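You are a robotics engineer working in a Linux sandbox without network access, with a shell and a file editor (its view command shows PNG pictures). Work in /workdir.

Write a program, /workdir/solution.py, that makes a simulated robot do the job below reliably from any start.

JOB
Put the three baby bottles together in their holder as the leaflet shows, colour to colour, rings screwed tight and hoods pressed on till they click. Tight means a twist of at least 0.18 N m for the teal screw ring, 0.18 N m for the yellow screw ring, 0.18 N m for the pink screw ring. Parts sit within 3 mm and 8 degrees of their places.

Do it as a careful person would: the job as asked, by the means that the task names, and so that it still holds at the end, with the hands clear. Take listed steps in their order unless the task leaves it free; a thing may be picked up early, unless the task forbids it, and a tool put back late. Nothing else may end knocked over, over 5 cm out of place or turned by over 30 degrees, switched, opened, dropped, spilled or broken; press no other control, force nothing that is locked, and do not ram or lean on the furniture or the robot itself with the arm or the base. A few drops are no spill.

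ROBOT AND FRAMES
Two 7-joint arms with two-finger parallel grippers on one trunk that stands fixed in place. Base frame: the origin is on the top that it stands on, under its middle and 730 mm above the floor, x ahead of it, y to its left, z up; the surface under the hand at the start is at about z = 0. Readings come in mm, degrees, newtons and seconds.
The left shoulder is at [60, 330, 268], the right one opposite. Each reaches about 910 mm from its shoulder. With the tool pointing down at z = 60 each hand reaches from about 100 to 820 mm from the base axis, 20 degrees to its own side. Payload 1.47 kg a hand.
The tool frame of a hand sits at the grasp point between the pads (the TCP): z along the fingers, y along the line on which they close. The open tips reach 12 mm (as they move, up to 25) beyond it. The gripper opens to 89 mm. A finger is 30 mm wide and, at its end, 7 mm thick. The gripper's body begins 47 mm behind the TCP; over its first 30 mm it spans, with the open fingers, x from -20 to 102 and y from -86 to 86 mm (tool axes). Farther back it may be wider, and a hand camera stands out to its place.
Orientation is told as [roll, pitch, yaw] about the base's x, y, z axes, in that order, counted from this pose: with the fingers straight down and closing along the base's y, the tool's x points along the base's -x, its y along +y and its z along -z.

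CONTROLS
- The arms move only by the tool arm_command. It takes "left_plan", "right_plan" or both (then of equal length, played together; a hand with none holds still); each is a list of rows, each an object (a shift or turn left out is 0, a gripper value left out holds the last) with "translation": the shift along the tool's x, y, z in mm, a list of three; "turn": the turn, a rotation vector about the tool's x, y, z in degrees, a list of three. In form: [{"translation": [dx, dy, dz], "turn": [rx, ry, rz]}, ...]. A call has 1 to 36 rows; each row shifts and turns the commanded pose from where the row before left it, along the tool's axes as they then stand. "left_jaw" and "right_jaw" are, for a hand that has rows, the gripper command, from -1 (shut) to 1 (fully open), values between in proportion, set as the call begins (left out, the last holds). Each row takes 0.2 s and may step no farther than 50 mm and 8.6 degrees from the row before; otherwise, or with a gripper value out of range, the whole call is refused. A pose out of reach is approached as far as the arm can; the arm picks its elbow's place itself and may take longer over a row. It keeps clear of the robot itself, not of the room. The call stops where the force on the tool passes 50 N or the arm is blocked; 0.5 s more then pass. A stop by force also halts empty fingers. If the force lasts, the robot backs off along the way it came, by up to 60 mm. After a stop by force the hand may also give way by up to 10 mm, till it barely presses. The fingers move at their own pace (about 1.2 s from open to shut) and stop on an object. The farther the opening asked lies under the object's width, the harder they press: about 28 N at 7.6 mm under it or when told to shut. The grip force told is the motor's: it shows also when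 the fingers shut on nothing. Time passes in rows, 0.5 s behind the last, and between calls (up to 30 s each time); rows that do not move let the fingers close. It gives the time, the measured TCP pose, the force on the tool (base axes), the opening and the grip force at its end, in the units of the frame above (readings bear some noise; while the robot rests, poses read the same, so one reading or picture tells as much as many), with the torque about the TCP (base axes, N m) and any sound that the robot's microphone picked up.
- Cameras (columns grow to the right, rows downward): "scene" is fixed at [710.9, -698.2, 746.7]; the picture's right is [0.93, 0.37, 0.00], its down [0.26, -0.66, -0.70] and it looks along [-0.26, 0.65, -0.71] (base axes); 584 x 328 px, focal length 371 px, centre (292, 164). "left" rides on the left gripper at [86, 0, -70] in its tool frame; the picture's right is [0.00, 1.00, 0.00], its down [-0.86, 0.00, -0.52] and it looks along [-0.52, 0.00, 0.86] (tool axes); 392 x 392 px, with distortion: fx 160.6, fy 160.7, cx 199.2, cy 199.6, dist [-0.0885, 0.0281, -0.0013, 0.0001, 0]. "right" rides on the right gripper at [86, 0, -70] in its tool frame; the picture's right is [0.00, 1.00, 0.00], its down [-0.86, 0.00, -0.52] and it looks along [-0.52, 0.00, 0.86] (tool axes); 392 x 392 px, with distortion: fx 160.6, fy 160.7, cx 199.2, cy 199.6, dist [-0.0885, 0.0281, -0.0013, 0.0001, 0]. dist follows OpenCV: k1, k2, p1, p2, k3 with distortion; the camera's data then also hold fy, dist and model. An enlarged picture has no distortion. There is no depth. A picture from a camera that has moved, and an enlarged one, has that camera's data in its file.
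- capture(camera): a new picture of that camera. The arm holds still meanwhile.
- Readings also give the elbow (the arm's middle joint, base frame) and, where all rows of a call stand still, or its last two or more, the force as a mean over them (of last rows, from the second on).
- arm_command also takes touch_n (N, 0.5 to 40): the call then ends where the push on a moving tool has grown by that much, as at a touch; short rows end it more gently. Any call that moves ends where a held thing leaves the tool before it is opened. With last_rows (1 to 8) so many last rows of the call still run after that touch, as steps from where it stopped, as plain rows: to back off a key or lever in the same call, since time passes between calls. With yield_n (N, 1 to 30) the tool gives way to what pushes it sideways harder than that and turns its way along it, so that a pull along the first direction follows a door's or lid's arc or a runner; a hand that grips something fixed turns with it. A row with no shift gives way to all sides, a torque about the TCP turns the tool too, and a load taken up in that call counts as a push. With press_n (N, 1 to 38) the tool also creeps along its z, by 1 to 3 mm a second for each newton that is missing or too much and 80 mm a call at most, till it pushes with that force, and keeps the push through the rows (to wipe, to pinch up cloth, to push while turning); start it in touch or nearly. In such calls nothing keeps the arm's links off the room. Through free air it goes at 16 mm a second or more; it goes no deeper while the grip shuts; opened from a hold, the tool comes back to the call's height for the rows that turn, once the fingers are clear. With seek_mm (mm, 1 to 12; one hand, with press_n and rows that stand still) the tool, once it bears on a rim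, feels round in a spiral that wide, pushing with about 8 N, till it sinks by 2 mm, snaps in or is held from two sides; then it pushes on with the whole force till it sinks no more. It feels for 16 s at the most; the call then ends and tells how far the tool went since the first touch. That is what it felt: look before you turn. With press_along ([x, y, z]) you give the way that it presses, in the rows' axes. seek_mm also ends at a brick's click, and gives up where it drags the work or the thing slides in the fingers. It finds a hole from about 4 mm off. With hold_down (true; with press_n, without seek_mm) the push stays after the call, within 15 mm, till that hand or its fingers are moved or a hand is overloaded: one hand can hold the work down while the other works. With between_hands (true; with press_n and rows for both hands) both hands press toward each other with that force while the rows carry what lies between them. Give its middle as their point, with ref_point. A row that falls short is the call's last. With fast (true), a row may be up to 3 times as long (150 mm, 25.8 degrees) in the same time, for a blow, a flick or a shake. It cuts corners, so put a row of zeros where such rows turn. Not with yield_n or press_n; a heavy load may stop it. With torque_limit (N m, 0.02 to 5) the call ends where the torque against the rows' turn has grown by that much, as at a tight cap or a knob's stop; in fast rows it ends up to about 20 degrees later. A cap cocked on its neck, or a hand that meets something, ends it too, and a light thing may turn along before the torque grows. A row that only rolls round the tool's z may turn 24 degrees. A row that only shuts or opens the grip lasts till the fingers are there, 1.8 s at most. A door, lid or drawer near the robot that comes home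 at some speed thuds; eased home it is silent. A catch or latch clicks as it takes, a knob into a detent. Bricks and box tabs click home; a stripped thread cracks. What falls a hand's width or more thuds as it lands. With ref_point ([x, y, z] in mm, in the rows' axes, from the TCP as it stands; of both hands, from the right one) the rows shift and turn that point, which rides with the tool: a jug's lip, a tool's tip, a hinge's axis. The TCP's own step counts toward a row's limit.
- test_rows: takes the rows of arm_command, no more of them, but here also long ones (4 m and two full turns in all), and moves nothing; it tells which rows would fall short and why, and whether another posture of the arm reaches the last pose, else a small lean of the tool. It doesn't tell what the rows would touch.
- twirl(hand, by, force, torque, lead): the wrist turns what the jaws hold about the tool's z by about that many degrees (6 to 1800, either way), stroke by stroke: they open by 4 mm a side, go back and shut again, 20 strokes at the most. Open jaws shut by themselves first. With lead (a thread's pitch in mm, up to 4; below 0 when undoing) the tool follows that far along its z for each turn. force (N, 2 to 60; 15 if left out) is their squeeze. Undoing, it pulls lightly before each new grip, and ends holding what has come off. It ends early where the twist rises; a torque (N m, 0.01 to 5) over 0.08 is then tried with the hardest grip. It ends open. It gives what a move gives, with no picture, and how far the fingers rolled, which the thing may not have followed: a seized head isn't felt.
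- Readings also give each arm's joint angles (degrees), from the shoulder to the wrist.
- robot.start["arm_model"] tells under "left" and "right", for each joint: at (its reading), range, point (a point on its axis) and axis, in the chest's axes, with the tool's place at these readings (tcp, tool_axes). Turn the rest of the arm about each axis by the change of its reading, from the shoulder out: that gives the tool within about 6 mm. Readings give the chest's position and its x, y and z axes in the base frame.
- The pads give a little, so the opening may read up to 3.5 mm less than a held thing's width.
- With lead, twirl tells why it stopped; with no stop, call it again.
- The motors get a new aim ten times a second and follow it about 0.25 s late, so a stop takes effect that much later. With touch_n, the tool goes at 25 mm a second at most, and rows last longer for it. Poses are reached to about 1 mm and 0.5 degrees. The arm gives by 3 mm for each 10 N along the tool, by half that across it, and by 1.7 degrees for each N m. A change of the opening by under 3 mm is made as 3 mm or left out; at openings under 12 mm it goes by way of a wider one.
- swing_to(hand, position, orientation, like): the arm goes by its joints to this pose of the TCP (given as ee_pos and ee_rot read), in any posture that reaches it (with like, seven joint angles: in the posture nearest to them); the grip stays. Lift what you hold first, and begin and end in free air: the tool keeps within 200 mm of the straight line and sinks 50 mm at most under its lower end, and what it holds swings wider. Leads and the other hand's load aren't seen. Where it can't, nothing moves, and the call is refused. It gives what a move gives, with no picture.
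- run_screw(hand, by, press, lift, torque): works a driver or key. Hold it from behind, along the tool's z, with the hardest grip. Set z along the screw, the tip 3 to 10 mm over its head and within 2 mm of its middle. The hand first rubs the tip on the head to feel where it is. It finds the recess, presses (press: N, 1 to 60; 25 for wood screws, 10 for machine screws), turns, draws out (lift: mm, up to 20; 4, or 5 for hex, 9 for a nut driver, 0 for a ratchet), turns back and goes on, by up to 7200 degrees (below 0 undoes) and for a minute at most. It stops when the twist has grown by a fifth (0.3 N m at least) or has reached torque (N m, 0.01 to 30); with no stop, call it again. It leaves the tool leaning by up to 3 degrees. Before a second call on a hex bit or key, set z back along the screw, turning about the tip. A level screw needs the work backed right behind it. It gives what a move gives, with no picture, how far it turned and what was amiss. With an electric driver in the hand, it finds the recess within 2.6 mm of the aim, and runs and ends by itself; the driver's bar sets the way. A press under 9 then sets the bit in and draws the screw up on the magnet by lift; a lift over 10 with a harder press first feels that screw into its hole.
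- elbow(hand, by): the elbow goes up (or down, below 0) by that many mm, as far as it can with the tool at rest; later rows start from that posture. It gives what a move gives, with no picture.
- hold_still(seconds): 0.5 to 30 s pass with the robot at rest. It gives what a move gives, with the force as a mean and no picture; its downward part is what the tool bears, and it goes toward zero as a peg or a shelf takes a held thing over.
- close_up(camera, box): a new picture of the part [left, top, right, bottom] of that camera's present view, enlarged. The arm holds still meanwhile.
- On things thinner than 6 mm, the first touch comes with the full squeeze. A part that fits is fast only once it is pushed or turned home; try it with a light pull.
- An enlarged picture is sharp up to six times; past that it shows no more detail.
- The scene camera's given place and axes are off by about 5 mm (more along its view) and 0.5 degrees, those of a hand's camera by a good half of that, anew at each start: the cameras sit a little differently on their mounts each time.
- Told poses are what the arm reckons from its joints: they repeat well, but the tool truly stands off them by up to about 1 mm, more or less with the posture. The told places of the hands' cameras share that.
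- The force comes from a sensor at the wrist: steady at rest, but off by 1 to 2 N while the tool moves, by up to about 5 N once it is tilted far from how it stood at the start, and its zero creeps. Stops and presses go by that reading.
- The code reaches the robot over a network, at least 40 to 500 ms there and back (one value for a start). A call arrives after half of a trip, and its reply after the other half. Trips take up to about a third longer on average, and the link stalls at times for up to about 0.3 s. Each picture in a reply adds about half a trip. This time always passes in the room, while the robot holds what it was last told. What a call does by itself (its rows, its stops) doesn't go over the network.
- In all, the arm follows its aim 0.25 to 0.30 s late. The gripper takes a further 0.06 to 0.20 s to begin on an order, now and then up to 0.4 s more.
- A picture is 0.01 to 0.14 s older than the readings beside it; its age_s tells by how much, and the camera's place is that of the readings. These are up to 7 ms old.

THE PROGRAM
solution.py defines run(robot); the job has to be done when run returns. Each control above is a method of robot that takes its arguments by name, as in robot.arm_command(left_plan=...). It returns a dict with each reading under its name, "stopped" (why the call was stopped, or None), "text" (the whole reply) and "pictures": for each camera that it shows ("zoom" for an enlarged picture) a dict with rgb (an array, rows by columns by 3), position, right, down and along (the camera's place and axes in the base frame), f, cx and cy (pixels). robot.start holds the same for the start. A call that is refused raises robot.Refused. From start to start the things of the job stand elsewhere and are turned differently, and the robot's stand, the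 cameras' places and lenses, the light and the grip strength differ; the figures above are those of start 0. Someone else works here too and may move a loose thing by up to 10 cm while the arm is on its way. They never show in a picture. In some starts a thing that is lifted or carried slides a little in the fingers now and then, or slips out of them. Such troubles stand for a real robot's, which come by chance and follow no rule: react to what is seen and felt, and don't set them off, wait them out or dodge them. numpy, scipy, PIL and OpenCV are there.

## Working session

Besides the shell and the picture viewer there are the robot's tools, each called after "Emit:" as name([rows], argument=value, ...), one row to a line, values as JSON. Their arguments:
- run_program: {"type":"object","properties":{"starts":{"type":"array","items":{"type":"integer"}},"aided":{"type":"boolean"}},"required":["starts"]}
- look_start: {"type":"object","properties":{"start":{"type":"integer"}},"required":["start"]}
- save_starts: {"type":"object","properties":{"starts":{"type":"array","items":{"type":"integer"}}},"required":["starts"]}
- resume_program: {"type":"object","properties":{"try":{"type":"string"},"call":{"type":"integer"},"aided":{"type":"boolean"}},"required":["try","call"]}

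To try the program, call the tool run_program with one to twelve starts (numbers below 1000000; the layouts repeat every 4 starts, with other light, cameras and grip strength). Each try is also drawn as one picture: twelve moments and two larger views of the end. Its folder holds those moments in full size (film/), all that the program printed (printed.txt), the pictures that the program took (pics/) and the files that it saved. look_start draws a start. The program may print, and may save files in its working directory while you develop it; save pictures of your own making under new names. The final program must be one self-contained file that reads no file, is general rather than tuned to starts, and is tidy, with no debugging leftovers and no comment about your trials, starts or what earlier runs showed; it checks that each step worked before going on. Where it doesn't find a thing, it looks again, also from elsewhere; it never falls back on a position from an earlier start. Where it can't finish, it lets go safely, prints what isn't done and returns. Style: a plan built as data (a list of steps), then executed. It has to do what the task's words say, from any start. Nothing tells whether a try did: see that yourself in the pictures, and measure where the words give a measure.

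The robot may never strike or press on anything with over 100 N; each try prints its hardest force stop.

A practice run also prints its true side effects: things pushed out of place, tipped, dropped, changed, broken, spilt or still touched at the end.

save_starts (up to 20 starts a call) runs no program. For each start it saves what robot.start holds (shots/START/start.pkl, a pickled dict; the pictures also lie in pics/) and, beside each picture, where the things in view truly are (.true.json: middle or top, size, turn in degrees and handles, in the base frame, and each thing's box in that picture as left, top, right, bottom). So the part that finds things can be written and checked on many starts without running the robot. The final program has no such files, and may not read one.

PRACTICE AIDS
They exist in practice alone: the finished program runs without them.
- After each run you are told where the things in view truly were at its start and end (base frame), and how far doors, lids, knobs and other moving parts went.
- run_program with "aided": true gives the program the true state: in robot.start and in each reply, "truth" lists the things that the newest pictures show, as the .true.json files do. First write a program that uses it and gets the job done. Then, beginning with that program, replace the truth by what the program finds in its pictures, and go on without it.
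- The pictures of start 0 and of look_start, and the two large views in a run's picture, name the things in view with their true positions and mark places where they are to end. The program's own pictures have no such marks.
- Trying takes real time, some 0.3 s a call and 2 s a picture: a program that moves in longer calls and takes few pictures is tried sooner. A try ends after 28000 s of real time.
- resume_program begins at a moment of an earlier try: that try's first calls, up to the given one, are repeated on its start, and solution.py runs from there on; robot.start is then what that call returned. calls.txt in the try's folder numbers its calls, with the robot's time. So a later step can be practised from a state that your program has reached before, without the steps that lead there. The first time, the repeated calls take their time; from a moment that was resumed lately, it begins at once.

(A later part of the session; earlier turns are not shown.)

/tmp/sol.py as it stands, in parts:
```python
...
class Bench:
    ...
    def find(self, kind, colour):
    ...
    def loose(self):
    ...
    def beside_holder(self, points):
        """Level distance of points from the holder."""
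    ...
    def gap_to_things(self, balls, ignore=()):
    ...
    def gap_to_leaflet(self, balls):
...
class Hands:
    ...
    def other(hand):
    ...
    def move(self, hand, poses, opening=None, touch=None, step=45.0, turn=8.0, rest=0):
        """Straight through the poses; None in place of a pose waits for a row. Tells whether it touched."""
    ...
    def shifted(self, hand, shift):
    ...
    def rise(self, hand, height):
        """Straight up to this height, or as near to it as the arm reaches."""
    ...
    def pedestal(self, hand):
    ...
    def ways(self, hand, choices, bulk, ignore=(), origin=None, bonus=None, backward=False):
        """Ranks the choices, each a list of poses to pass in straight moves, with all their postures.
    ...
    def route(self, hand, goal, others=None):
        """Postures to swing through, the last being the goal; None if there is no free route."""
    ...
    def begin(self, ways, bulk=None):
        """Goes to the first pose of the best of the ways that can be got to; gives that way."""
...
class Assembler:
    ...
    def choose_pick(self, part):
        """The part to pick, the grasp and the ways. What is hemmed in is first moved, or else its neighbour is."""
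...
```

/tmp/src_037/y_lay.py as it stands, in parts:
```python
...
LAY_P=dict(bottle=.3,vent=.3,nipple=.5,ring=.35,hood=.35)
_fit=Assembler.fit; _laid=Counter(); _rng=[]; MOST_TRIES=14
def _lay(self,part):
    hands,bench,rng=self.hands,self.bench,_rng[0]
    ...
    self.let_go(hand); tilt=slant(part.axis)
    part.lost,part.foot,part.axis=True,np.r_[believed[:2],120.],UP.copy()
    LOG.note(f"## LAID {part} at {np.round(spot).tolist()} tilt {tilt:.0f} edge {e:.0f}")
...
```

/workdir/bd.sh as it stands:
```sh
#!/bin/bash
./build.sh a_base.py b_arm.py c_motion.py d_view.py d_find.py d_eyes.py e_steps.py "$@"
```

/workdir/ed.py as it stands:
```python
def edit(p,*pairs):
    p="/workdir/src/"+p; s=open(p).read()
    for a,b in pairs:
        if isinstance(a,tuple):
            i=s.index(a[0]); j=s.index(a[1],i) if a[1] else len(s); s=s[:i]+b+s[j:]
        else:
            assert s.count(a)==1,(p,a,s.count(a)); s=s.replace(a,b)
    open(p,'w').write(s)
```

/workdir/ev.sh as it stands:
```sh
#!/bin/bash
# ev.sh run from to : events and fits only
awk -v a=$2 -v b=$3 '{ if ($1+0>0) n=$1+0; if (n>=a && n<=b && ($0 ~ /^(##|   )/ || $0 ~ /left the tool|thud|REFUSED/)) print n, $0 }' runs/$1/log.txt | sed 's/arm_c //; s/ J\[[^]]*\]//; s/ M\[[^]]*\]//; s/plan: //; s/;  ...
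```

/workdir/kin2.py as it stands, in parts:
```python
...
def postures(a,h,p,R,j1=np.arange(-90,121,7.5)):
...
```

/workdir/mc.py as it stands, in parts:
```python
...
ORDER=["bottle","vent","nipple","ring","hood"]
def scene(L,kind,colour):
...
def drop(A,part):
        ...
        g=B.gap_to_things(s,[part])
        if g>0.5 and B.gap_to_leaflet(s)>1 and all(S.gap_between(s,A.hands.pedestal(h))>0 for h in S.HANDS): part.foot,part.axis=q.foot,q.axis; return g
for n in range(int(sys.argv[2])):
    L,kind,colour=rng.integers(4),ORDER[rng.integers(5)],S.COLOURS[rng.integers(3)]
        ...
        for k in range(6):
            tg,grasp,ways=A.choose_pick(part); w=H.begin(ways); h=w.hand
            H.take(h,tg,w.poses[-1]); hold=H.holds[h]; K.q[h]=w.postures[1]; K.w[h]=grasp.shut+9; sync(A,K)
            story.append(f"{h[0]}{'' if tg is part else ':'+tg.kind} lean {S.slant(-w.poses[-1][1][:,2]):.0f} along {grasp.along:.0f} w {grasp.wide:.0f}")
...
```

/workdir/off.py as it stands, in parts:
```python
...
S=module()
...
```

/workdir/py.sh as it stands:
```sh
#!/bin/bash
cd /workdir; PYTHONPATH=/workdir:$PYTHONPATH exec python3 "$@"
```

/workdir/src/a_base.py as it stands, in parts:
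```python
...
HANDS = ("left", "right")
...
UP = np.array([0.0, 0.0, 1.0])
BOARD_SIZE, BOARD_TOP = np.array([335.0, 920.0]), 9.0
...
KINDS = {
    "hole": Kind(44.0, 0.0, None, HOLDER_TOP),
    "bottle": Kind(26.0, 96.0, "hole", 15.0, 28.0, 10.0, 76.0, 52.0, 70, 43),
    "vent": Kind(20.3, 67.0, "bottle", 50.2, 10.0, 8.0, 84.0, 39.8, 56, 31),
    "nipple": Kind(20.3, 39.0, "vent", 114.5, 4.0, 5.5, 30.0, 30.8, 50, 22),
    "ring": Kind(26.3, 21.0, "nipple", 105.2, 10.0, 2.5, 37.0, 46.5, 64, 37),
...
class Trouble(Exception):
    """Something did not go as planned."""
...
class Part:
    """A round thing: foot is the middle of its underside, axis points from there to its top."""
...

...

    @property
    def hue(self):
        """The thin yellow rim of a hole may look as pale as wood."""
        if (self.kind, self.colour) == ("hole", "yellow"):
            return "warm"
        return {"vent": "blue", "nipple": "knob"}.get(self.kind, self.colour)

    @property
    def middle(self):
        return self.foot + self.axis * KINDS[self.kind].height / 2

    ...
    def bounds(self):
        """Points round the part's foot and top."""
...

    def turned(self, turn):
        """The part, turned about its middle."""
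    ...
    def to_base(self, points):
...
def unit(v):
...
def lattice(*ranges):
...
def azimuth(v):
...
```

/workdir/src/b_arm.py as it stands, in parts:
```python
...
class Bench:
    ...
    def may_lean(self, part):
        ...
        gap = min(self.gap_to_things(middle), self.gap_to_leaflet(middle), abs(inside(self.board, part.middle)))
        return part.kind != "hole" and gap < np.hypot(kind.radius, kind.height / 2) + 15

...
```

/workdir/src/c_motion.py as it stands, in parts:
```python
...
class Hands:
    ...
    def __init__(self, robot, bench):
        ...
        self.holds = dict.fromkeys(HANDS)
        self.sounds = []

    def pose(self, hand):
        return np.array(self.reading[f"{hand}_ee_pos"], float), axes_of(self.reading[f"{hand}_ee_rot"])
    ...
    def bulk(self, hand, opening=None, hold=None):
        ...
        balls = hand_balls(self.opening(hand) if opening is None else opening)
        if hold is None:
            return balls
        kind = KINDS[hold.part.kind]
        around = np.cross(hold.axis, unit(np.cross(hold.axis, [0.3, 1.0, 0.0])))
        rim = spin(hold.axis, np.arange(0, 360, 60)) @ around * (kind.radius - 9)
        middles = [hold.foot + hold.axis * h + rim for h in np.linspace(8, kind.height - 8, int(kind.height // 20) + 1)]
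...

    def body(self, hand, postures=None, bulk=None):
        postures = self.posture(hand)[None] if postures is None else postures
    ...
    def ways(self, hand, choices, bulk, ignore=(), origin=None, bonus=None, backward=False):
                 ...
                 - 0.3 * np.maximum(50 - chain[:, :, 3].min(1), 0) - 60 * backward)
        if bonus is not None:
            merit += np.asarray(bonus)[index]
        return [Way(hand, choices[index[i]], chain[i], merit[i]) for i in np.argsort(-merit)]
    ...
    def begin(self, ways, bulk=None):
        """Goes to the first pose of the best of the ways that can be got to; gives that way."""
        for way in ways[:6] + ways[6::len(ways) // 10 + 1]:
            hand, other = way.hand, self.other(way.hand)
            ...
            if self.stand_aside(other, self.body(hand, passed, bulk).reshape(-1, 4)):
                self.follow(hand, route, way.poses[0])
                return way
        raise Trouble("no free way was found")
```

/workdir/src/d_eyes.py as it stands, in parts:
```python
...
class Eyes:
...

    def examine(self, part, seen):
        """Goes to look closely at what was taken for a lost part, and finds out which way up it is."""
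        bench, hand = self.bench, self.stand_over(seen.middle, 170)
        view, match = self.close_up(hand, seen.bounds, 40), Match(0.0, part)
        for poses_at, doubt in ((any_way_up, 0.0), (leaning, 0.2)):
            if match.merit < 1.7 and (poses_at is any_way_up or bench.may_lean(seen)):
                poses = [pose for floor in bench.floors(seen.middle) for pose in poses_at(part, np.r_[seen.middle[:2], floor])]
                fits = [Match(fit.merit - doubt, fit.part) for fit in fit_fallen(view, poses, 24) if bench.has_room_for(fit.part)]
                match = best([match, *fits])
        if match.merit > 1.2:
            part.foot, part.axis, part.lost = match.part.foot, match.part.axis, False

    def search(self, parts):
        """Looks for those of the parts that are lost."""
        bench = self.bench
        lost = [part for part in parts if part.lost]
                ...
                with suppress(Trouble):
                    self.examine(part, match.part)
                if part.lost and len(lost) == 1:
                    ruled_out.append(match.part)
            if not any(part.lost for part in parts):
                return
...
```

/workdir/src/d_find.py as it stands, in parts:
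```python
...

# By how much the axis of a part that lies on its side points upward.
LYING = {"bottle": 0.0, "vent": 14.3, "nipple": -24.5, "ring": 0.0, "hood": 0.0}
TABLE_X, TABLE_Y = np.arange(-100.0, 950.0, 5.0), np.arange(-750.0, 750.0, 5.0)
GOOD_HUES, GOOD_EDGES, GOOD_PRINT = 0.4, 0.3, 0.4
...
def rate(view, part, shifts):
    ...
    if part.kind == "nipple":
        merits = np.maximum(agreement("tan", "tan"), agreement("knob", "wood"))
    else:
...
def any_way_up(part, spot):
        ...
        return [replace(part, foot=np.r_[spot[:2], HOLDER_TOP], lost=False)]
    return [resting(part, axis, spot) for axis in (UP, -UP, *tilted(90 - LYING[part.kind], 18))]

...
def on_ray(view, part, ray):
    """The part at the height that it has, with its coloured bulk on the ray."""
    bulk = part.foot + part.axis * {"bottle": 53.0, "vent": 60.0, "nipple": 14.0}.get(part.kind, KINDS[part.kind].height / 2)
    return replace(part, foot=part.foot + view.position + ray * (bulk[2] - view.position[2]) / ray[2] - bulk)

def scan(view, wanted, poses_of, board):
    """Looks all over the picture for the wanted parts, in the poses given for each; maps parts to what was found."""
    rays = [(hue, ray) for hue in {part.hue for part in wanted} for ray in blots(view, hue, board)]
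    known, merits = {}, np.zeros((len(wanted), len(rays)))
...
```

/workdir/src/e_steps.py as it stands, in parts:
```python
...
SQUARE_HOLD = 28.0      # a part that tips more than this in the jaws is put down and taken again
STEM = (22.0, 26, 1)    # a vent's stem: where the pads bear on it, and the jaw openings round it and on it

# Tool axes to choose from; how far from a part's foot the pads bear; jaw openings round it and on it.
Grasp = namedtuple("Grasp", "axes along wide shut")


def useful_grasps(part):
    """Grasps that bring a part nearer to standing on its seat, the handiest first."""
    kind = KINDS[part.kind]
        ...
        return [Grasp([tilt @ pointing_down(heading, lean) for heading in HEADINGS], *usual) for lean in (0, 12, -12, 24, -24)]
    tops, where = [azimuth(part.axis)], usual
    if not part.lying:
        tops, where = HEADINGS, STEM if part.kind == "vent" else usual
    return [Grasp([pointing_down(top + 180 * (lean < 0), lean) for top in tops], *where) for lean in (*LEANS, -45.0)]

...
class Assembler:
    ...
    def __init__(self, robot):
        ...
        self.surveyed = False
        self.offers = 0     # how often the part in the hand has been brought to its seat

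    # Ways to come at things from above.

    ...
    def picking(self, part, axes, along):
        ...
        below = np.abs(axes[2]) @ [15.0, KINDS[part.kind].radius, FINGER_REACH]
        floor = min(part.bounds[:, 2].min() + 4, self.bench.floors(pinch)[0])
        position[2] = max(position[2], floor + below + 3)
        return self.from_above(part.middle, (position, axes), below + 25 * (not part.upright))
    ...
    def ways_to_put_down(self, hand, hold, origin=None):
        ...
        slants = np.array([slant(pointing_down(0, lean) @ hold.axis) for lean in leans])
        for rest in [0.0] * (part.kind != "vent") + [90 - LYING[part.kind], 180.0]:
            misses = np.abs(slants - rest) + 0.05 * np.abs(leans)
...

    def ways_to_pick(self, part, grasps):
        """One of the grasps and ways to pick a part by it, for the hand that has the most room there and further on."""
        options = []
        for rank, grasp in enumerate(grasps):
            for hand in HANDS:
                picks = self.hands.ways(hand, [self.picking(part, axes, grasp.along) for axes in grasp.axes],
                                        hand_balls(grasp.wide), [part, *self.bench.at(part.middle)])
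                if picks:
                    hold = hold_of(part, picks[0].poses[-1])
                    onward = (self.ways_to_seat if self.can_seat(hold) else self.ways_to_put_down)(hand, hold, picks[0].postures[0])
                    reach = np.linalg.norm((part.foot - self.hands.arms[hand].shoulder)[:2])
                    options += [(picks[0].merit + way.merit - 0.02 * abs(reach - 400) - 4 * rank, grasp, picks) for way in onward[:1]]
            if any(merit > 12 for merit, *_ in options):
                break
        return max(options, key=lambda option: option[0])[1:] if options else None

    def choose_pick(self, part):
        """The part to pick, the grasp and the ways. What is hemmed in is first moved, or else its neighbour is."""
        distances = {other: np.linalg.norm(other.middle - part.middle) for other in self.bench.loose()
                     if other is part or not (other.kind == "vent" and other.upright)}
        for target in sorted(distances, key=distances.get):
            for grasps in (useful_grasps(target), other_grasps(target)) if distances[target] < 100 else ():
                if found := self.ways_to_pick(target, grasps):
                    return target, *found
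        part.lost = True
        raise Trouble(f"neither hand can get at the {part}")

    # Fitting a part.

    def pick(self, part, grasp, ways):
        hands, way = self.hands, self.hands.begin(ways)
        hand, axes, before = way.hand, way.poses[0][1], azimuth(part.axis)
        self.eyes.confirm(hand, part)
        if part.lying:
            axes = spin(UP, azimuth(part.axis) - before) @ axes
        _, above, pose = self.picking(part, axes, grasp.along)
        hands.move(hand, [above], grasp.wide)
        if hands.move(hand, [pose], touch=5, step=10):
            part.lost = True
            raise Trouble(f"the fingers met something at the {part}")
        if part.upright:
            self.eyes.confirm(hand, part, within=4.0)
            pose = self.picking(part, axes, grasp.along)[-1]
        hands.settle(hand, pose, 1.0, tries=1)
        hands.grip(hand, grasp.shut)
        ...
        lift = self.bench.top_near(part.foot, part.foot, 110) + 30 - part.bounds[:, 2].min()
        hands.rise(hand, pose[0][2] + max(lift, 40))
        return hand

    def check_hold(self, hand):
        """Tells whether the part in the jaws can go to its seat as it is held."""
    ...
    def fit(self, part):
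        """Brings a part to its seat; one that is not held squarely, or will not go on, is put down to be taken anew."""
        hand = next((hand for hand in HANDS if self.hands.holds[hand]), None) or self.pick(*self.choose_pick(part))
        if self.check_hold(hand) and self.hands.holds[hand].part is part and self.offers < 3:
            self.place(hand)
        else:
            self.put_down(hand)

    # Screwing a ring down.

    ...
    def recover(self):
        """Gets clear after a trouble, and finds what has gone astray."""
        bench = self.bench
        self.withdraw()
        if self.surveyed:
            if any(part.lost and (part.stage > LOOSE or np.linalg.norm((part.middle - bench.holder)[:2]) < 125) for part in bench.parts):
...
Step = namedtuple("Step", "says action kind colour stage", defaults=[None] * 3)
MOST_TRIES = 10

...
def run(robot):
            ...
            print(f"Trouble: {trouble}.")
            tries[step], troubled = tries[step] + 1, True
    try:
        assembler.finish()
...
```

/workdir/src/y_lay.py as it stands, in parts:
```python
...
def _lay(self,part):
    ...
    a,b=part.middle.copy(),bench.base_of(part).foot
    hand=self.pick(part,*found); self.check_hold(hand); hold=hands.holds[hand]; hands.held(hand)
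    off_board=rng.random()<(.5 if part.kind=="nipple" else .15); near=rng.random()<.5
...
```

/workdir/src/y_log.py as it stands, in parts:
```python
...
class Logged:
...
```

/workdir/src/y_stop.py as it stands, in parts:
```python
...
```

```bash
cd /workdir; sed -i 's/agreement("tan", "tan")/agreement("tan", "warm")/' src/d_find.py; ./ev.sh 039_start36 270 360 150 | grep -v "resting \(bottle\|nipple\|ring\|hood\)"; echo; ./ev.sh 039_start31 372 460 150 | grep -v "resting \(bottle\|nipple\|ring\|hood\)"; grep -h "50 N" runs/039*/log.txt | cut -c1-250
```

```text
270 ## LAID teal ring at [512.0, 389.0, 9.0] tilt 85 edge 33
274 scan for 1 found 1 ['ring teal [510.0, 385.0, 35.0] tilt 90 m 0.78']
276 fallen ring teal m 1.94 at [519.7, 385.8, 35.6] tilt 90 az 152 err [0.4, 0.8, 0.6] true tilt 90 yaw -119.0
276 ## Next: set the teal ring on.
282 282 [411] l {2} p[489.1,402.5,124.4] r[0.1,55.1,151.0] F[-0.5,-0.1,-0.2] w36.7 g0.0 stopped in row 2 (left hand): the held thing left the tool
282 ## Trouble: the left hand stopped: stopped in row 2 (left hand): the held thing left the tool.
287 scan for 1 found 1 ['ring teal [479.0, 430.0, 20.0] tilt 180 m 0.76']
289 fallen ring teal m 1.15 at [478.0, 432.5, 21.0] tilt 180 az -97 err [-1.0, 1.5, -6.5] true tilt 162 yaw -85.0
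289 fallen ring teal m 1.88 at [478.7, 434.2, 27.2] tilt 162 az -87 err [-0.1, -0.1, 0.3] true tilt 162 yaw -85.0
289 ## Next: set the teal ring on.
297 held ring teal m 1.60 at [478.9, 433.7, 114.3] tilt 160 az -91 err [-0.2, 0.1, 0.4] true tilt 162 yaw -85.0
307 fallen ring teal m 1.09 at [389.3, 354.9, 37.8] tilt 103 az 59 err [1.6, 3.7, 1.5] true tilt 110 yaw -94.0
310 scan for 1 found 1 ['ring teal [397.0, 366.0, 35.0] tilt 90 m 0.67']
312 fallen ring teal m 0.91 at [390.6, 356.9, 36.2] tilt 95 az 55 err [3.7, 5.4, 1.3] true tilt 110 yaw -94.0
312 scan for 1 found 1 ['ring teal [944.0, 447.0, 20.0] tilt 180 m 0.46']
316 scan for 1 found 0 []
319 scan for 1 found 0 []
319 scan for 1 found 0 []
322 scan for 1 found 0 []
322 scan for 1 found 0 []
325 scan for 1 found 0 []
325 scan for 1 found 1 ['ring teal [967.0, 113.0, 35.0] tilt 90 m 0.51']
328 scan for 1 found 0 []
328 scan for 1 found 0 []
332 scan for 1 found 0 []
332 ## Trouble: the teal ring could not be found.
335 scan for 1 found 1 ['ring teal [397.0, 368.0, 35.0] tilt 90 m 0.66']
337 fallen ring teal m 0.98 at [390.7, 356.5, 36.4] tilt 95 az 55 err [3.7, 5.2, 1.5] true tilt 110 yaw -94.0
337 scan for 1 found 1 ['ring teal [944.0, 447.0, 20.0] tilt 180 m 0.45']
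341 scan for 1 found 0 []
344 scan for 1 found 0 []
344 scan for 1 found 0 []
347 scan for 1 found 0 []
347 scan for 1 found 0 []
350 scan for 1 found 0 []
350 scan for 1 found 0 []
353 scan for 1 found 0 []
353 scan for 1 found 0 []
357 scan for 1 found 0 []
357 ## Trouble: the teal ring could not be found.
360 scan for 1 found 1 ['ring teal [395.0, 366.0, 35.0] tilt 90 m 0.73']

373 held ring teal m 2.27 at [352.8, 127.5, 203.8] tilt 180 az -163 err [-1.3, -0.5, -0.7] true tilt 180 yaw 176.0
374 374 [705] l swing p[570.8,94.7,176.3] r[0.4,40.2,96.2] F[1.8,4.9,-2.3] w36.9 g0.0 want [-20,57,31,71,22,85,-123] stopped (left hand): the held thi
374 ## Trouble: the left hand stopped: stopped (left hand): the held thing left the tool.
379 scan for 1 found 1 ['ring teal [559.0, 55.0, 35.0] tilt 90 m 0.65']
382 fallen ring teal m 0.99 at [562.9, 65.5, 36.5] tilt 95 az -89 err [0.1, -4.0, 1.6] true tilt 110 yaw -14.0
382 scan for 1 found 0 []
386 scan for 1 found 0 []
389 scan for 1 found 0 []
389 scan for 1 found 0 []
393 scan for 1 found 1 ['ring teal [413.0, 38.0, 35.0] tilt 90 m 0.61']
395 fallen ring teal m 0.00 at [404.6, 40.4, 35.2] tilt 90 az -20 err [-148.6, -22.2, 1.3] true tilt 110 yaw -14.0
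395 fallen ring teal m 0.00 at [417.6, 30.9, 40.2] tilt 126 az 121 err [-149.8, -20.8, 0.0] true tilt 110 yaw -14.0
395 scan for 1 found 0 []
398 scan for 1 found 0 []
398 scan for 1 found 0 []
401 scan for 1 found 0 []
401 scan for 1 found 0 []
405 scan for 1 found 0 []
405 ## Trouble: the teal ring could not be found.
409 scan for 1 found 1 ['ring teal [560.0, 69.0, 35.0] tilt 90 m 0.67']
412 fallen ring teal m 0.75 at [564.9, 78.2, 35.0] tilt 88 az -86 err [2.7, 8.7, 1.4] true tilt 110 yaw -14.0
412 scan for 1 found 0 []
416 scan for 1 found 0 []
420 scan for 1 found 0 []
420 scan for 1 found 0 []
423 scan for 1 found 0 []
423 scan for 1 found 0 []
426 scan for 1 found 0 []
426 scan for 1 found 0 []
429 scan for 1 found 0 []
429 scan for 1 found 0 []
433 scan for 1 found 0 []
433 ## Trouble: the teal ring could not be found.
436 scan for 1 found 1 ['ring teal [570.0, 55.0, 35.0] tilt 90 m 0.55']
439 fallen ring teal m 1.46 at [562.8, 66.6, 38.5] tilt 105 az -92 err [-0.6, -2.6, 1.7] true tilt 110 yaw -14.0
439 ## Next: set the teal ring on.
448 held ring teal m 2.03 at [563.2, 69.7, 212.9] tilt 109 az -93 err [0.8, -0.2, 0.5] true tilt 110 yaw -13.0
457 fallen ring teal m 2.13 at [382.8, -223.6, 9.1] tilt 0 az 26 err [0.8, -0.6, -0.4] true tilt 0 yaw 30.0
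457 ## Next: set the teal ring on.
661 [1050] r arm_c {plan: 1,jaw: 37} p[189.4,153.9,46.9] r[-0.2,-29.9,0.2] F[-0.9,0.5,1.7] M[0.02,-0.01,0.0] w45.5 g22.2 J[74,23,11,122,-52,45,-55] stopped in row 1 (right hand): the force on the tool passed its limit at 50 N (the reading 
260 [373] l arm_c {plan: 1,jaw: 37} p[443.3,355.8,45.8] r[-0.1,-30.1,-45.1] F[-0.4,-1.0,2.6] M[-0.07,-0.02,0.06] w45.5 g22.5 J[0,3,-9,152,76,25,55] stopped in row 1 (left hand): the force on the tool passed its limit at 50 N (the readings 
368 [590] l arm_c {plan: 1,jaw: 37} p[429.0,412.7,46.2] r[0.1,-30.1,-44.9] F[-0.3,0.9,3.1] M[-0.08,0.03,-0.03] w45.5 g21.1 J[-48,3,28,152,67,28,54] stopped in row 1 (left hand): the force on the tool passed its limit at 50 N (the readings 
```

View /workdir/runs/039_start36/film.png

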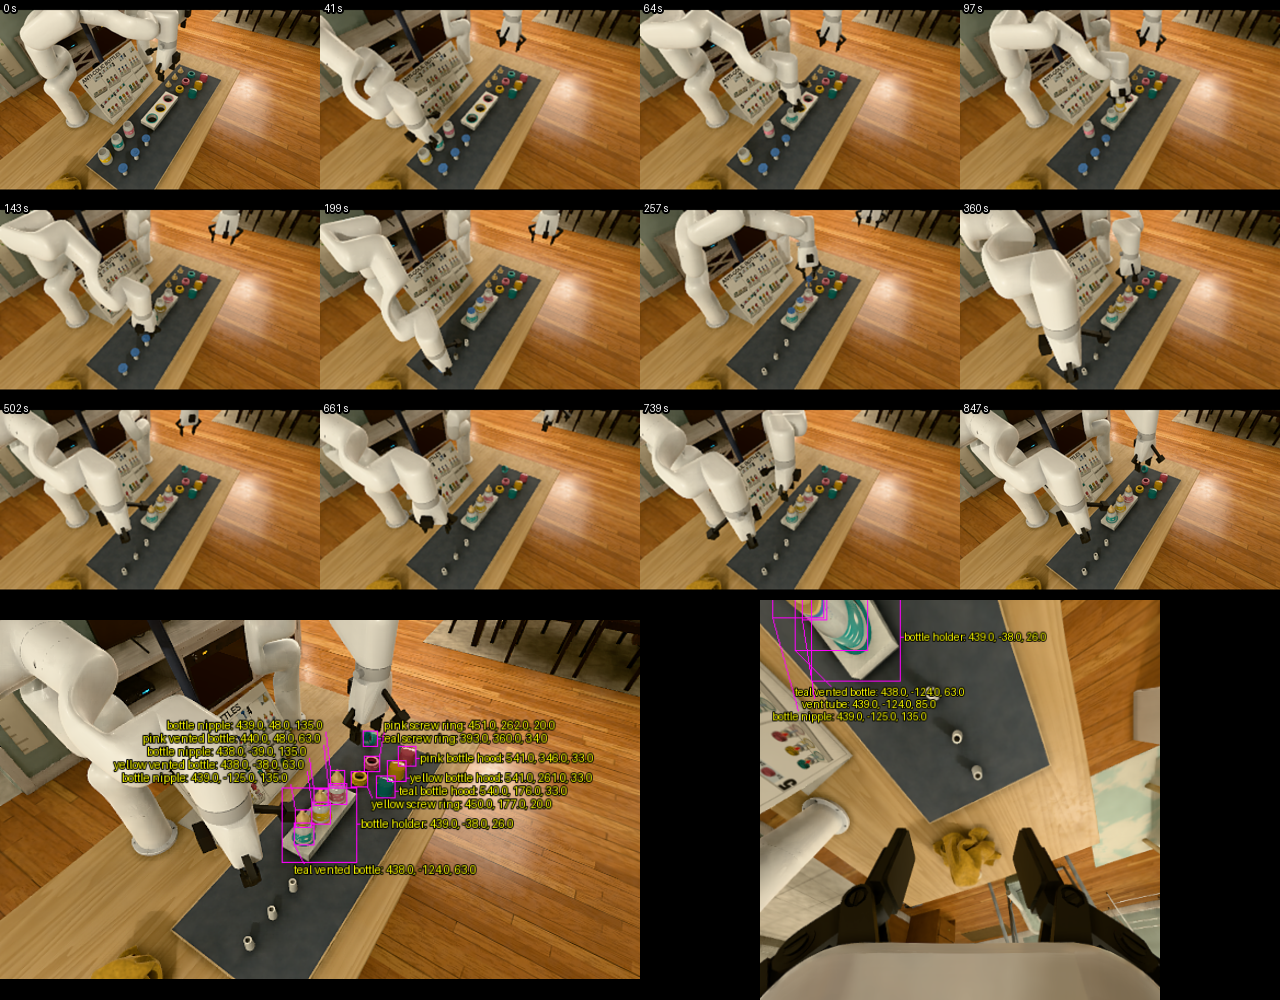

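```bash
cd /workdir; cat > /tmp/e.py <<'EOF'
from ed import edit
edit("d_find.py",
 ('''# By how much the axis of a part that lies on its side points upward.
LYING = {"bottle": 0.0, "vent": 14.3, "nipple": -24.5, "ring": 0.0, "hood": 0.0}
''','''# The slants at which a part comes to rest on its side.
LYING = {"bottle": [90.0], "vent": [75.7], "nipple": [114.5], "ring": [90.0, 109.5], "hood": [90.0]}
'''),
 ("    return [resting(part, axis, spot) for axis in (UP, -UP, *tilted(90 - LYING[part.kind], 18))]",
  "    return [resting(part, axis, spot) for axis in np.vstack([UP, -UP, *(tilted(tilt, 18) for tilt in LYING[part.kind])])]"))
edit("d_eyes.py",
 (('    def examine(','    def search('),'''    def examine(self, part, seen):
        """Goes to look closely at what was taken for a lost part, and finds out which way up it is; gives the merit."""
        bench, hand = self.bench, self.stand_over(seen.middle, 170)
        view, match = self.close_up(hand, seen.bounds, 40), Match(0.0, part)
        for poses_at, doubt in ((any_way_up, 0.0), (leaning, 0.2)):
            poses = [pose for floor in bench.floors(seen.middle) for pose in poses_at(part, np.r_[seen.middle[:2], floor])]
            fits = [Match(fit.merit - doubt, fit.part) for fit in fit_fallen(view, poses, 24) if bench.has_room_for(fit.part)]
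            match = best([match, *fits])
            if part.kind == "hole" or match.merit > (1.7 if bench.may_lean(seen) else 1.3):
                break
        if match.merit > 1.2:
            part.foot, part.axis, part.lost = match.part.foot, match.part.axis, False
        return match.merit

'''),
 ('''                    self.examine(part, match.part)
                if part.lost and len(lost) == 1:
                    ruled_out.append(match.part)
''','''                    if self.examine(part, match.part) < 0.8 and len(lost) == 1:
                        ruled_out.append(match.part)
'''))
edit("b_arm.py",('return part.kind != "hole" and gap <','return gap <'))
edit("e_steps.py",
 ('''STEM = (22.0''','''SKIRT = 11.0            # where the pads bear on a ring that is not upright
STEM = (22.0'''),
 ('''    tops, where = [azimuth(part.axis)], usual
    if not part.lying:
        tops, where = HEADINGS, STEM if part.kind == "vent" else usual
''','''    tops, where = [azimuth(part.axis)], (SKIRT, *usual[1:]) if part.kind == "ring" else usual
    if not part.lying:
        tops, where = HEADINGS, STEM if part.kind == "vent" else where
'''),
 ("[90 - LYING[part.kind], 180.0]","[LYING[part.kind][0], 180.0]"),
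 ('''brought to its seat
''','''brought to its seat
        self.missed = []    # the poses in which a grasp has failed
'''),
 ('''        floor = min(part.bounds[:, 2].min() + 4, self.bench.floors(pinch)[0])
''','''        floor = max(self.bench.floors(pinch + axes @ offset)[0] for offset in lattice([-15, 0], [-1, 1], [0]) * [1, KINDS[part.kind].radius, 0])
'''),
 ('''                picks = self.hands.ways(hand, [self.picking(part, axes, grasp.along) for axes in grasp.axes],
                                        hand_balls(grasp.wide), [part, *self.bench.at(part.middle)])
''','''                picks = self.hands.ways(hand, choices, hand_balls(grasp.wide), [part, *self.bench.at(part.middle)], bonus=bonus)
'''),
 ('''        for rank, grasp in enumerate(grasps):
''','''        for rank, grasp in enumerate(grasps):
            choices = [self.picking(part, axes, grasp.along) for axes in grasp.axes]
            heights = np.array([poses[-1][0][2] for poses in choices])
            bonus = heights.min() - heights - [20 * self.misses_like(poses[-1]) for poses in choices]
'''),
 ('''    def ways_to_pick(''','''    def misses_like(self, pose):
        return sum(np.linalg.norm(pose[0] - position) < 15 and np.abs(pose[1] - axes).max() < 0.35 for position, axes in self.missed)

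    def ways_to_pick('''),
 ('''        if hands.move(hand, [pose], touch=5, step=10):
            part.lost = True
            raise Trouble(f"the fingers met something at the {part}")
        if part.upright:
            self.eyes.confirm(hand, part, within=4.0)
            pose = self.picking(part, axes, grasp.along)[-1]
''','''        self.missed.append(pose)
        if hands.move(hand, [pose], touch=5, step=10):
            if hands.pose(hand)[0][2] > pose[0][2] + 4:
                part.lost = True
                raise Trouble(f"the fingers met something at the {part}")
            hands.move(hand, [hands.shifted(hand, 4 * UP)])
        if part.upright:
            self.eyes.confirm(hand, part, within=4.0)
        pose = np.r_[self.picking(part, axes, grasp.along)[-1][0][:2], hands.aim[hand][0][2]], axes
'''),
 ('''        hands.rise(hand, pose[0][2] + max(lift, 40))
''','''        hands.rise(hand, pose[0][2] + max(lift, 40))
        self.missed.pop()
'''))
EOF
./py.sh /tmp/e.py; grep -n "LYING" src/*.py *.py | cut -c1-140; sed -n '/def picking/,/def bringing/p' src/e_steps.py
```

```text
src/d_find.py:4:LYING = {"bottle": [90.0], "vent": [75.7], "nipple": [114.5], "ring": [90.0, 109.5], "hood": [90.0]}
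src/d_find.py:93:    return [resting(part, axis, spot) for axis in np.vstack([UP, -UP, *(tilted(tilt, 18) for tilt in LYING[part.kind])])]
src/e_steps.py:101:        for rest in [0.0] * (part.kind != "vent") + [LYING[part.kind][0], 180.0]:
solution.py:1055:LYING = {"bottle": 0.0, "vent": 14.3, "nipple": -24.5, "ring": 0.0, "hood": 0.0}
solution.py:1138:    return [resting(part, axis, spot) for axis in (UP, -UP, *tilted(90 - LYING[part.kind], 18))]
solution.py:1744:        for rest in [0.0] * (part.kind != "vent") + [90 - LYING[part.kind], 180.0]:
    def picking(self, part, axes, along):
        pinch = part.foot + part.axis * along
        position = pinch - PINCH_DEPTH * axes[:, 2]
        below = np.abs(axes[2]) @ [15.0, KINDS[part.kind].radius, FINGER_REACH]
        floor = max(self.bench.floors(pinch + axes @ offset)[0] for offset in lattice([-15, 0], [-1, 1], [0]) * [1, KINDS[part.kind].radius, 0])
        position[2] = max(position[2], floor + below + 3)
        return self.from_above(part.middle, (position, axes), below + 25 * (not part.upright))

    def bringing(self, hold, part, axes):
```

```bash
cd /workdir; cat > /tmp/e.py <<'EOF'
from ed import edit
edit("e_steps.py",
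 (('        floor = max(self.bench.floors(pinch + axes','        position[2] = max('),'''        floors = [height for side in (1, -1) for height in self.bench.floors(pinch + side * KINDS[part.kind].radius * axes[:, 1])]
        floor = max((height for height in floors if height < part.bounds[:, 2].min() + 12), default=0.0)
'''))
EOF
./py.sh /tmp/e.py; (./py.sh mc.py 11 25 > /tmp/mc1.txt 2>&1 & ./py.sh mc.py 12 25 > /tmp/mc2.txt 2>&1; wait); cat /tmp/mc1.txt /tmp/mc2.txt | cut -c1-260; ls runs/039_start3[67]/s0[234]*.pkl | tr '\n' ' '
```

```text
FAIL L0 hood teal at [558.  59.  36.] tilt 90 az -38 gap 39 holder 74 ['no free way was found'] 2s
ok   L2 nipple pink at [215.  55.  21.] tilt 114 az -91 gap 5 holder 90 ['r:ring lean 0 along 18 w 64 -> 0', 'l lean 35 along 11 w 50 -> 24', 'r lean 0 along 11 w 50'] 3s
[(('bottle', True, 1), 2), (('bottle', True, 2), 5), (('bottle', True, 3), 2), (('hood', False, 1), 1), (('hood', True, 2), 2), (('hood', True, 3), 2), (('nipple', True, 2), 1), (('nipple', True, 3), 2), (('ring', True, 1), 1), (('ring', True, 2), 1), (('ring'
FAIL L1 bottle pink at [346.  66.  35.] tilt 90 az -75 gap 9 holder 40 ['neither hand can get at the pink bottle'] 1s
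FAIL L0 hood pink at [556.  62.  36.] tilt 90 az -40 gap 37 holder 73 ['no free way was found'] 2s
FAIL L3 bottle pink at [451. -68.  35.] tilt 90 az 68 gap 3 holder 66 ['neither hand can get at the pink bottle'] 1s
[(('bottle', False, 1), 2), (('bottle', True, 2), 1), (('bottle', True, 3), 3), (('hood', False, 1), 1), (('hood', True, 1), 2), (('hood', True, 2), 2), (('hood', True, 3), 4), (('nipple', True, 2), 1), (('ring', True, 1), 2), (('ring', True, 3), 2), (('vent',
runs/039_start36/s0207.pkl runs/039_start36/s0225.pkl runs/039_start36/s0234.pkl runs/039_start36/s0252.pkl runs/039_start36/s0276.pkl runs/039_start36/s0289.pkl runs/039_start37/s0213.pkl runs/039_start37/s0235.pkl runs/039_start37/s0254.pkl runs/039_start37/s0276.pkl runs/039_start37/s0301.pkl runs/039_start37/s0320.pkl runs/039_start37/s0330.pkl runs/039_start37/s0338.pkl runs/039_start37/s0360.pkl runs/039_start37/s0381.pkl runs/039_start37/s0403.pkl runs/039_start37/s0417.pkl runs/039_start37/s0430.pkl runs/039_start37/s0443.pkl runs/039_start37/s0456.pkl runs/039_start37/s0470.pkl runs/039_start37/s0485.pkl runs/039_start37/s0498.pkl 
```

```bash
cd /workdir; cat > /tmp/a.py <<'EOF'
import sys; sys.argv=["mc","0","0"]
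exec(open("/workdir/mc.py").read().split("for n in range")[0])
A,K=scene(0,"hood","teal"); B,H=A.bench,A.hands; part=B.find("hood","teal")
q=S.resting(part,S.level(-38.),np.array([558,59,9.])); part.foot,part.axis=q.foot,q.axis
tg,grasp,ways=A.choose_pick(part); print(len(ways),grasp.along,{h:K.q[h] for h in K.q})
for w in ways[:6]:
    print(w.hand,round(w.merit,1),w.postures[0],w.poses[0][0],S.rpy_of(w.poses[0][1]),H.route(w.hand,w.postures[0],H.pedestal(H.other(w.hand))) is not None)
try:
    w=H.begin(ways); print("ok",K.log)
except S.Trouble as e: print(e)
EOF
./py.sh /tmp/a.py
```

```text
1 28.0 {'left': array([ 46., -16.,   6., 150., -80.,  37., -63.]), 'right': array([28., 12., -8., 85.,  0., 83., 29.])}
right -68.6 [-160.   -41.8 -160.8   63.8   20.8   86.8   70.6] [509.4  97.  229.6] [ -0. -35. 142.] False
no free way was found
```

```bash
cd /workdir; cat > /tmp/e.py <<'EOF'
from ed import edit
edit("a_base.py",
 ('''    @property
    def upright(self):''','''    @property
    def bulk(self):
        """The middle of what shows most of the part's colour."""
        return self.foot + self.axis * {"bottle": 53.0, "vent": 60.0, "nipple": 14.0}.get(self.kind, KINDS[self.kind].height / 2)

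    @property
    def upright(self):'''),
 ('''    def turned(self, turn):''','''    @property
    def balls(self):
        """Balls (x, y, z, radius) that fill those bounds."""
        kind = KINDS[self.kind]
        rim = level(np.arange(0.0, 360.0, 60.0)) * (kind.radius - 9)
        middles = np.vstack([rim + UP * height for height in np.linspace(8, kind.height - 8, int(kind.height // 20) + 1)])
        return np.pad(self.to_base(middles), ((0, 0), (0, 1)), constant_values=10.0)

    def turned(self, turn):'''))
edit("d_find.py",
 (('    bulk = part.foot + part.axis * {','\n\ndef scan('),'''    return replace(part, foot=part.foot + view.position + ray * (part.bulk[2] - view.position[2]) / ray[2] - part.bulk)
'''))
edit("c_motion.py",
 (('        if hold is None:\n            return balls','    def body('),'''        if hold is None:
            return balls
        return np.vstack([balls, Part(hold.part.kind, hold.part.colour, hold.foot, hold.axis).balls])

'''),
 ('''        self.sounds = []
''','''        self.sounds = []
        self.begun, self.failed = [], []    # last poses: of the way last begun, and of those that led to trouble
'''),
 ('''        if bonus is not None:
''','''        for position, turn in self.failed:
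            merit -= 16 * ((np.abs(positions[index, -1] - position).max(1) < 12) & (np.abs(axes[index, -1] - turn).max((1, 2)) < 0.6))
        if bonus is not None:
'''),
 ('''        for way in ways[:6] + ways''','''        self.begun = [way.poses[-1] for way in ways[:1]]
        for way in ways[:6] + ways'''),
 ('''                self.follow(hand, route, way.poses[0])
''','''                self.begun = [way.poses[-1]]
                self.follow(hand, route, way.poses[0])
'''))
edit("e_steps.py",
 ('''        self.missed = []    # the poses in which a grasp has failed
''',''),
 (('    def misses_like(','    def ways_to_pick('),''),
 ('''        self.missed.append(pose)
''',''),
 ('''        self.missed.pop()
''',''),
 (('    def ways_to_pick(','    # Fitting a part.'),'''    def ways_to_pick(self, part, grasps):
        """The best way to pick a part by one of the grasps, judged by the room there and further on; None if there is none."""
        options = []
        for rank, grasp in enumerate(grasps):
            choices = [self.picking(part, axes, grasp.along) for axes in grasp.axes]
            heights = np.array([poses[-1][0][2] for poses in choices])
            for hand in HANDS:
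                picks = self.hands.ways(hand, choices, hand_balls(grasp.wide), [part, *self.bench.at(part.middle)],
                                        bonus=heights.min() - heights)
                if picks:
                    hold = hold_of(part, picks[0].poses[-1])
                    onward = (self.ways_to_seat if self.can_seat(hold) else self.ways_to_put_down)(hand, hold, picks[0].postures[0])
                    reach = np.linalg.norm((part.foot - self.hands.arms[hand].shoulder)[:2])
                    options += [Approach(picks[0].merit + way.merit - 0.02 * abs(reach - 400) - 4 * rank, part, grasp, picks)
                                for way in onward[:1]]
            if any(option.merit > 12 for option in options):
                break
        return max(options, key=lambda option: option.merit, default=None)

    def ways_to_nudge(self, part):
        """The best way to push a part with shut fingers to where it has more room; None if there is none."""
        bench, strokes, choices, gains = self.bench, np.arange(0.0, 150.0, 10.0), [], []
        for course in HEADINGS:
            shifts = np.outer(strokes, level(course))
            balls = part.balls + np.pad(shifts, ((0, 0), (0, 1)))[:, None]
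            gaps = np.min([bench.gap_to_things(balls, [part]), bench.gap_to_leaflet(balls),
                           [inside(bench.board, part.middle + shift) for shift in shifts]], 0)
            merits = np.where(np.minimum.accumulate(gaps) > min(gaps[0], 5) - 3, np.minimum(gaps, 50) - gaps[0] - 0.05 * strokes, 0)
            if merits.max() < 5:
                continue
            touched = part.bulk - level(course) * ((part.bulk - part.bounds) @ level(course)).max()
            for heading, lean in lattice(course + np.arange(0, 360, 45), (0, 25, -25)):
                axes = pointing_down(heading, lean)
                tips = np.r_[touched[:2], max(part.middle[2] - 10, BOARD_TOP + 3) + 15 * abs(axes[2, 0])]
                start = tips - 22 * level(course) - FINGER_REACH * axes[:, 2]
                push = np.linspace(start, start + shifts[merits.argmax()] + 10 * level(course), 4)[1:]
                choices.append(self.from_above(part.middle, (start, axes), FINGER_REACH) + [(stop, axes) for stop in push])
                gains.append(0.5 * merits.max())
        ways = [way for hand in HANDS if choices for way in self.hands.ways(hand, choices, hand_balls(0), [part], bonus=gains)]
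        ways.sort(key=lambda way: -way.merit)
        return Approach(ways[0].merit, part, None, ways) if ways else None

    def approaches(self, part):
        """How to get at a part, the most direct first: what is hemmed in is first moved, or else its neighbours are."""
        yield self.ways_to_pick(part, useful_grasps(part))
        yield self.ways_to_pick(part, other_grasps(part))
        for other in sorted(self.bench.loose(), key=lambda other: np.linalg.norm(other.middle - part.middle))[1:]:
            if np.linalg.norm(other.middle - part.middle) < 85 and not (other.kind == "vent" and other.upright):
                yield self.ways_to_pick(other, useful_grasps(other)) or self.ways_to_pick(other, other_grasps(other))
        yield self.ways_to_nudge(part)

    def choose_approach(self, part):
        options = []
        for option in filter(None, self.approaches(part)):
            if option.merit > FAIR_MERIT:
                return option
            options.append(option)
        if not options:
            part.lost = True
            raise Trouble(f"neither hand can get at the {part}")
        return max(options, key=lambda option: option.merit)

'''),
 ('''Grasp = namedtuple("Grasp", "axes along wide shut")
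''','''Grasp = namedtuple("Grasp", "axes along wide shut")
# Ways to pick a part by a grasp or, without one, to nudge it.
Approach = namedtuple("Approach", "merit part grasp ways")
FAIR_MERIT = -25.0
'''),
 ('''    def check_hold(''','''    def nudge(self, part, ways):
        hands, way = self.hands, self.hands.begin(ways)
        self.eyes.confirm(way.hand, part, within=6.0)
        hands.grip(way.hand, 0)
        hands.move(way.hand, way.poses[1:2])
        part.lost = True
        if not hands.move(way.hand, way.poses[2:3], touch=4, step=10):
            hands.move(way.hand, way.poses[-1:], touch=7, step=5)
        part.foot = part.foot + (hands.pose(way.hand)[0] - way.poses[2][0]) * [1, 1, 0]
        hands.move(way.hand, [hands.shifted(way.hand, 5 * unit(way.poses[2][0] - way.poses[-1][0]))])
        hands.rise(way.hand, way.poses[1][0][2])
        hands.grip(way.hand, 60)

    def check_hold('''),
 (('        hand = next((hand for hand in HANDS if self.hands.holds[hand])','        if self.check_hold(hand) and'),'''        hand = next((hand for hand in HANDS if self.hands.holds[hand]), None)
        if hand is None:
            _, target, grasp, ways = self.choose_approach(part)
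            if grasp is None:
                return self.nudge(target, ways)
            hand = self.pick(target, grasp, ways)
'''),
 ('''        bench = self.bench
        self.withdraw()
''','''        bench = self.bench
        self.withdraw()
'''),
 ('''            tries[step], troubled = tries[step] + 1, True
''','''            assembler.hands.failed += assembler.hands.begun
            tries[step], troubled = tries[step] + 1, True
'''))
edit("y_lay.py",("self.pick(part,*found)","self.pick(*found[1:])"))
s=open("/workdir/mc.py").read()
s=s.replace("tg,grasp,ways=A.choose_pick(part); w=H.begin(ways); h=w.hand\n","""_,tg,grasp,ways=A.choose_approach(part); w=H.begin(ways); h=w.hand
            if grasp is None:
                d=(w.poses[-1][0]-w.poses[2][0]); part.foot=part.foot+d-10*S.unit(d); story.append(f"{h[0]}:nudge {np.round(d[:2])} {w.merit:.0f}"); continue
""")
s=s.replace("        if g>0.5 and","        if HEM and min(g,B.gap_to_leaflet(s))>6: continue\n        if g>0.5 and").replace("ORDER=[","HEM=os.environ.get('HEM'); ORDER=[")
open("/workdir/mc.py","w").write(s)
EOF
./py.sh /tmp/e.py; export HEM=1; (./py.sh mc.py 11 30 > /tmp/mc1.txt 2>&1 & ./py.sh mc.py 12 30 > /tmp/mc2.txt 2>&1; wait); cat /tmp/mc1.txt /tmp/mc2.txt | grep -v "^\[" | sed 's/ lean [0-9]* along [0-9]* w [0-9]*//g' | cut -c1-220
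```

```text
ok   L0 bottle pink at [ 544. -312.   35.] tilt 90 az -102 gap 2 holder 157 ['r:nudge [ 39. 145.] 22', 'r -> 0', 'r'] 4s
ok   L1 ring yellow at [480. 298.  35.] tilt 90 az -27 gap 2 holder 151 ['l:ring -> 0', 'l -> 90', 'r -> 90', 'r -> 0', 'l'] 10s
ok   L0 nipple teal at [477. 228.  21.] tilt 114 az 74 gap 4 holder 136 ['l:ring -> 0', 'l -> 114', 'l -> 24', 'r'] 7s
ok   L2 ring pink at [421.  10.  35.] tilt 90 az -106 gap 3 holder 23 ['r:nudge [-85.  85.] 13', 'r -> 90', 'l -> 0', 'l'] 11s
ok   L1 nipple yellow at [270. 153.  12.] tilt 114 az -107 gap 93 holder 116 ['l:nudge [  39. -145.] 10', 'l -> 115', 'r -> 24', 'r'] 9s
ok   L3 ring pink at [501. 317.  35.] tilt 90 az -104 gap 1 holder 60 ['l:hood -> 0', 'l -> 90', 'l -> 10', 'l'] 7s
ok   L2 nipple yellow at [363. 122.  21.] tilt 114 az 29 gap 2 holder 69 ['r:hood -> 0', 'l -> 25', 'r'] 3s
ok   L2 bottle yellow at [ 731. -371.   35.] tilt 90 az 139 gap 4 holder 316 ['r:nudge [-100.    0.] -25', 'r -> 25', 'l'] 4s
ok   L2 hood teal at [432.  16.  36.] tilt 90 az -176 gap 3 holder 34 ['r:nudge [-106.  106.] 31', 'r -> 0', 'r'] 6s
ok   L3 nipple teal at [396. 287.  21.] tilt 114 az 171 gap 6 holder 29 ['l:ring -> 0', 'r:nudge [49. 49.] 24', 'l -> 25', 'r'] 8s
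ok   L2 nipple teal at [407.  33.  21.] tilt 114 az 124 gap 5 holder 28 ['r:nudge [-40.  69.] 6', 'l -> 115', 'r -> 25', 'l'] 9s
```

```bash
cd /workdir; cat > /tmp/e.py <<'EOF'
from ed import edit
edit("e_steps.py",
 ('''        self.eyes.confirm(way.hand, part, within=6.0)
''',''),
 ("np.minimum(gaps, 50) - gaps[0] - 0.05 * strokes","np.minimum(gaps, 40) - gaps[0] - 0.1 * strokes"),
 ("MOST_TRIES = 10","MOST_TRIES = 14"))
edit("y_lay.py",
 ('''    part.lost,part.foot,part.axis=True''','''    if rng.random()<.6:
        part.lost=True; self.eyes.examine(part,part)
        if not part.lost and not part.upright: _shove(self,part)
    part.lost,part.foot,part.axis=True'''),
 ('''def _lay(''','''def _shove(self,part):
    B=self.bench; strokes=np.arange(0,130,3.); choices=[]; gains=[]
    for course in HEADINGS:
        shifts=np.outer(strokes,level(course)); balls=part.balls+np.pad(shifts,((0,0),(0,1)))[:,None]
        gaps=B.gap_to_things(balls,[part]); hit=np.flatnonzero(gaps<0)
        if not len(hit) or hit[0]==0 or B.gap_to_leaflet(balls[:hit[0]]).min()<5: continue
        touched=part.bulk-level(course)*((part.bulk-part.bounds)@level(course)).max()
        for heading in course+np.array([0,180]):
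            axes=pointing_down(heading); start=np.r_[touched[:2],max(part.middle[2]-10,12)]-22*level(course)-25*axes[:,2]
            choices.append(self.from_above(part.middle,(start,axes),25)+[(start+shifts[hit[0]]+13*level(course),axes)])
            gains.append(-.1*strokes[hit[0]]+15*(B.beside_holder(balls[hit[0]]).min()<12))
    ways=sorted([w for h in HANDS if choices for w in self.hands.ways(h,choices,hand_balls(0),[part],bonus=gains)],key=lambda w:-w.merit)
    if ways: self.nudge(part,ways); LOG.note("## SHOVED to",np.round(part.middle).tolist())
def _lay('''),
 ("; MOST_TRIES=14","; MOST_TRIES=18"))
EOF
./py.sh /tmp/e.py; sed -i 's/LAID|/LAID|SHOVED|nudge|/' tr.sh
cat >> src/y_log.py <<'EOF'
_nudge=Assembler.nudge
def _n(self,part,ways):
    LOG.note("## nudge",part,"from",np.round(part.middle).tolist(),"by",np.round(ways[0].poses[-1][0]-ways[0].poses[2][0]).tolist()); _nudge(self,part,ways)
Assembler.nudge=_n
EOF
./stop.sh 11; ./rs.sh 039_start37 403 y_stop.py
```

```text
(no output)
```

Emit:
resume_program(try="runs/039_start37", call=403, aided=true)

```text
start 37: the program ran to its end; ended at 752 s after 54 calls; force stops 1, the hardest at 50 N; side effects: none; picture: runs/040_start37/film.png
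truly, at the start (base frame, mm): bottle holder middle [431.0, 17.0, 26.0], turned 91.0 degrees; teal vented bottle middle [379.0, -283.0, 57.0], turned 91.0 degrees; vent tube middle [489.0, -197.0, 43.0], turned 91.0 degrees; bottle nipple middle [354.0, 232.0, 29.0], turned 91.0 degrees; yellow vented bottle middle [380.0, -368.0, 57.0], turned 91.0 degrees; vent tube middle [489.0, -282.0, 43.0], turned 91.0 degrees; bottle nipple middle [353.0, 317.0, 29.0], turned 91.0 degrees; pink vented bottle middle [379.0, -198.0, 57.0], turned 91.0 degrees; vent tube middle [490.0, -367.0, 43.0], turned 91.0 degrees; bottle nipple middle [352.0, 402.0, 29.0], turned 91.0 degrees; teal screw ring middle [437.0, 402.0, 20.0], turned 1.0 degrees; teal bottle hood middle [529.0, 233.0, 33.0], turned 1.0 degrees; yellow screw ring middle [439.0, 232.0, 20.0], turned 1.0 degrees; yellow bottle hood middle [528.0, 318.0, 33.0], turned 1.0 degrees; pink screw ring middle [438.0, 317.0, 20.0], turned 1.0 degrees; pink bottle hood middle [527.0, 403.0, 33.0], turned 1.0 degrees
truly, at the end (base frame, mm): bottle holder middle [431.0, 17.0, 26.0], turned 91.0 degrees; teal vented bottle middle [431.0, -68.0, 63.0], turned 180.0 degrees; bottle nipple middle [431.0, -69.0, 135.0], turned 120.0 degrees; yellow vented bottle middle [431.0, 16.0, 63.0], turned 105.0 degrees; vent tube middle [432.0, 16.0, 85.0], turned -23.0 degrees; bottle nipple middle [431.0, 16.0, 135.0], turned 94.0 degrees; pink vented bottle middle [430.0, 104.0, 63.0], turned 40.0 degrees; bottle nipple middle [430.0, 103.0, 135.0], turned 15.0 degrees; teal screw ring middle [431.0, -68.0, 117.0], turned -108.0 degrees; teal bottle hood middle [529.0, 233.0, 33.0], turned 1.0 degrees; yellow screw ring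 middle [439.0, 232.0, 20.0], turned 1.0 degrees; yellow bottle hood middle [528.0, 318.0, 33.0], turned 1.0 degrees; pink screw ring middle [438.0, 317.0, 20.0], turned 1.0 degrees; pink bottle hood middle [527.0, 403.0, 33.0], turned 1.0 degrees; grey project board middle [471.0, 18.0, 23.0], turned 91.0 degrees; baby bottle leaflet middle [159.0, -19.0, 133.0], turned 90.0 degrees
[457 752] All three bottles are put together.
[457 752] real: 128 s, cpu 10 s
```

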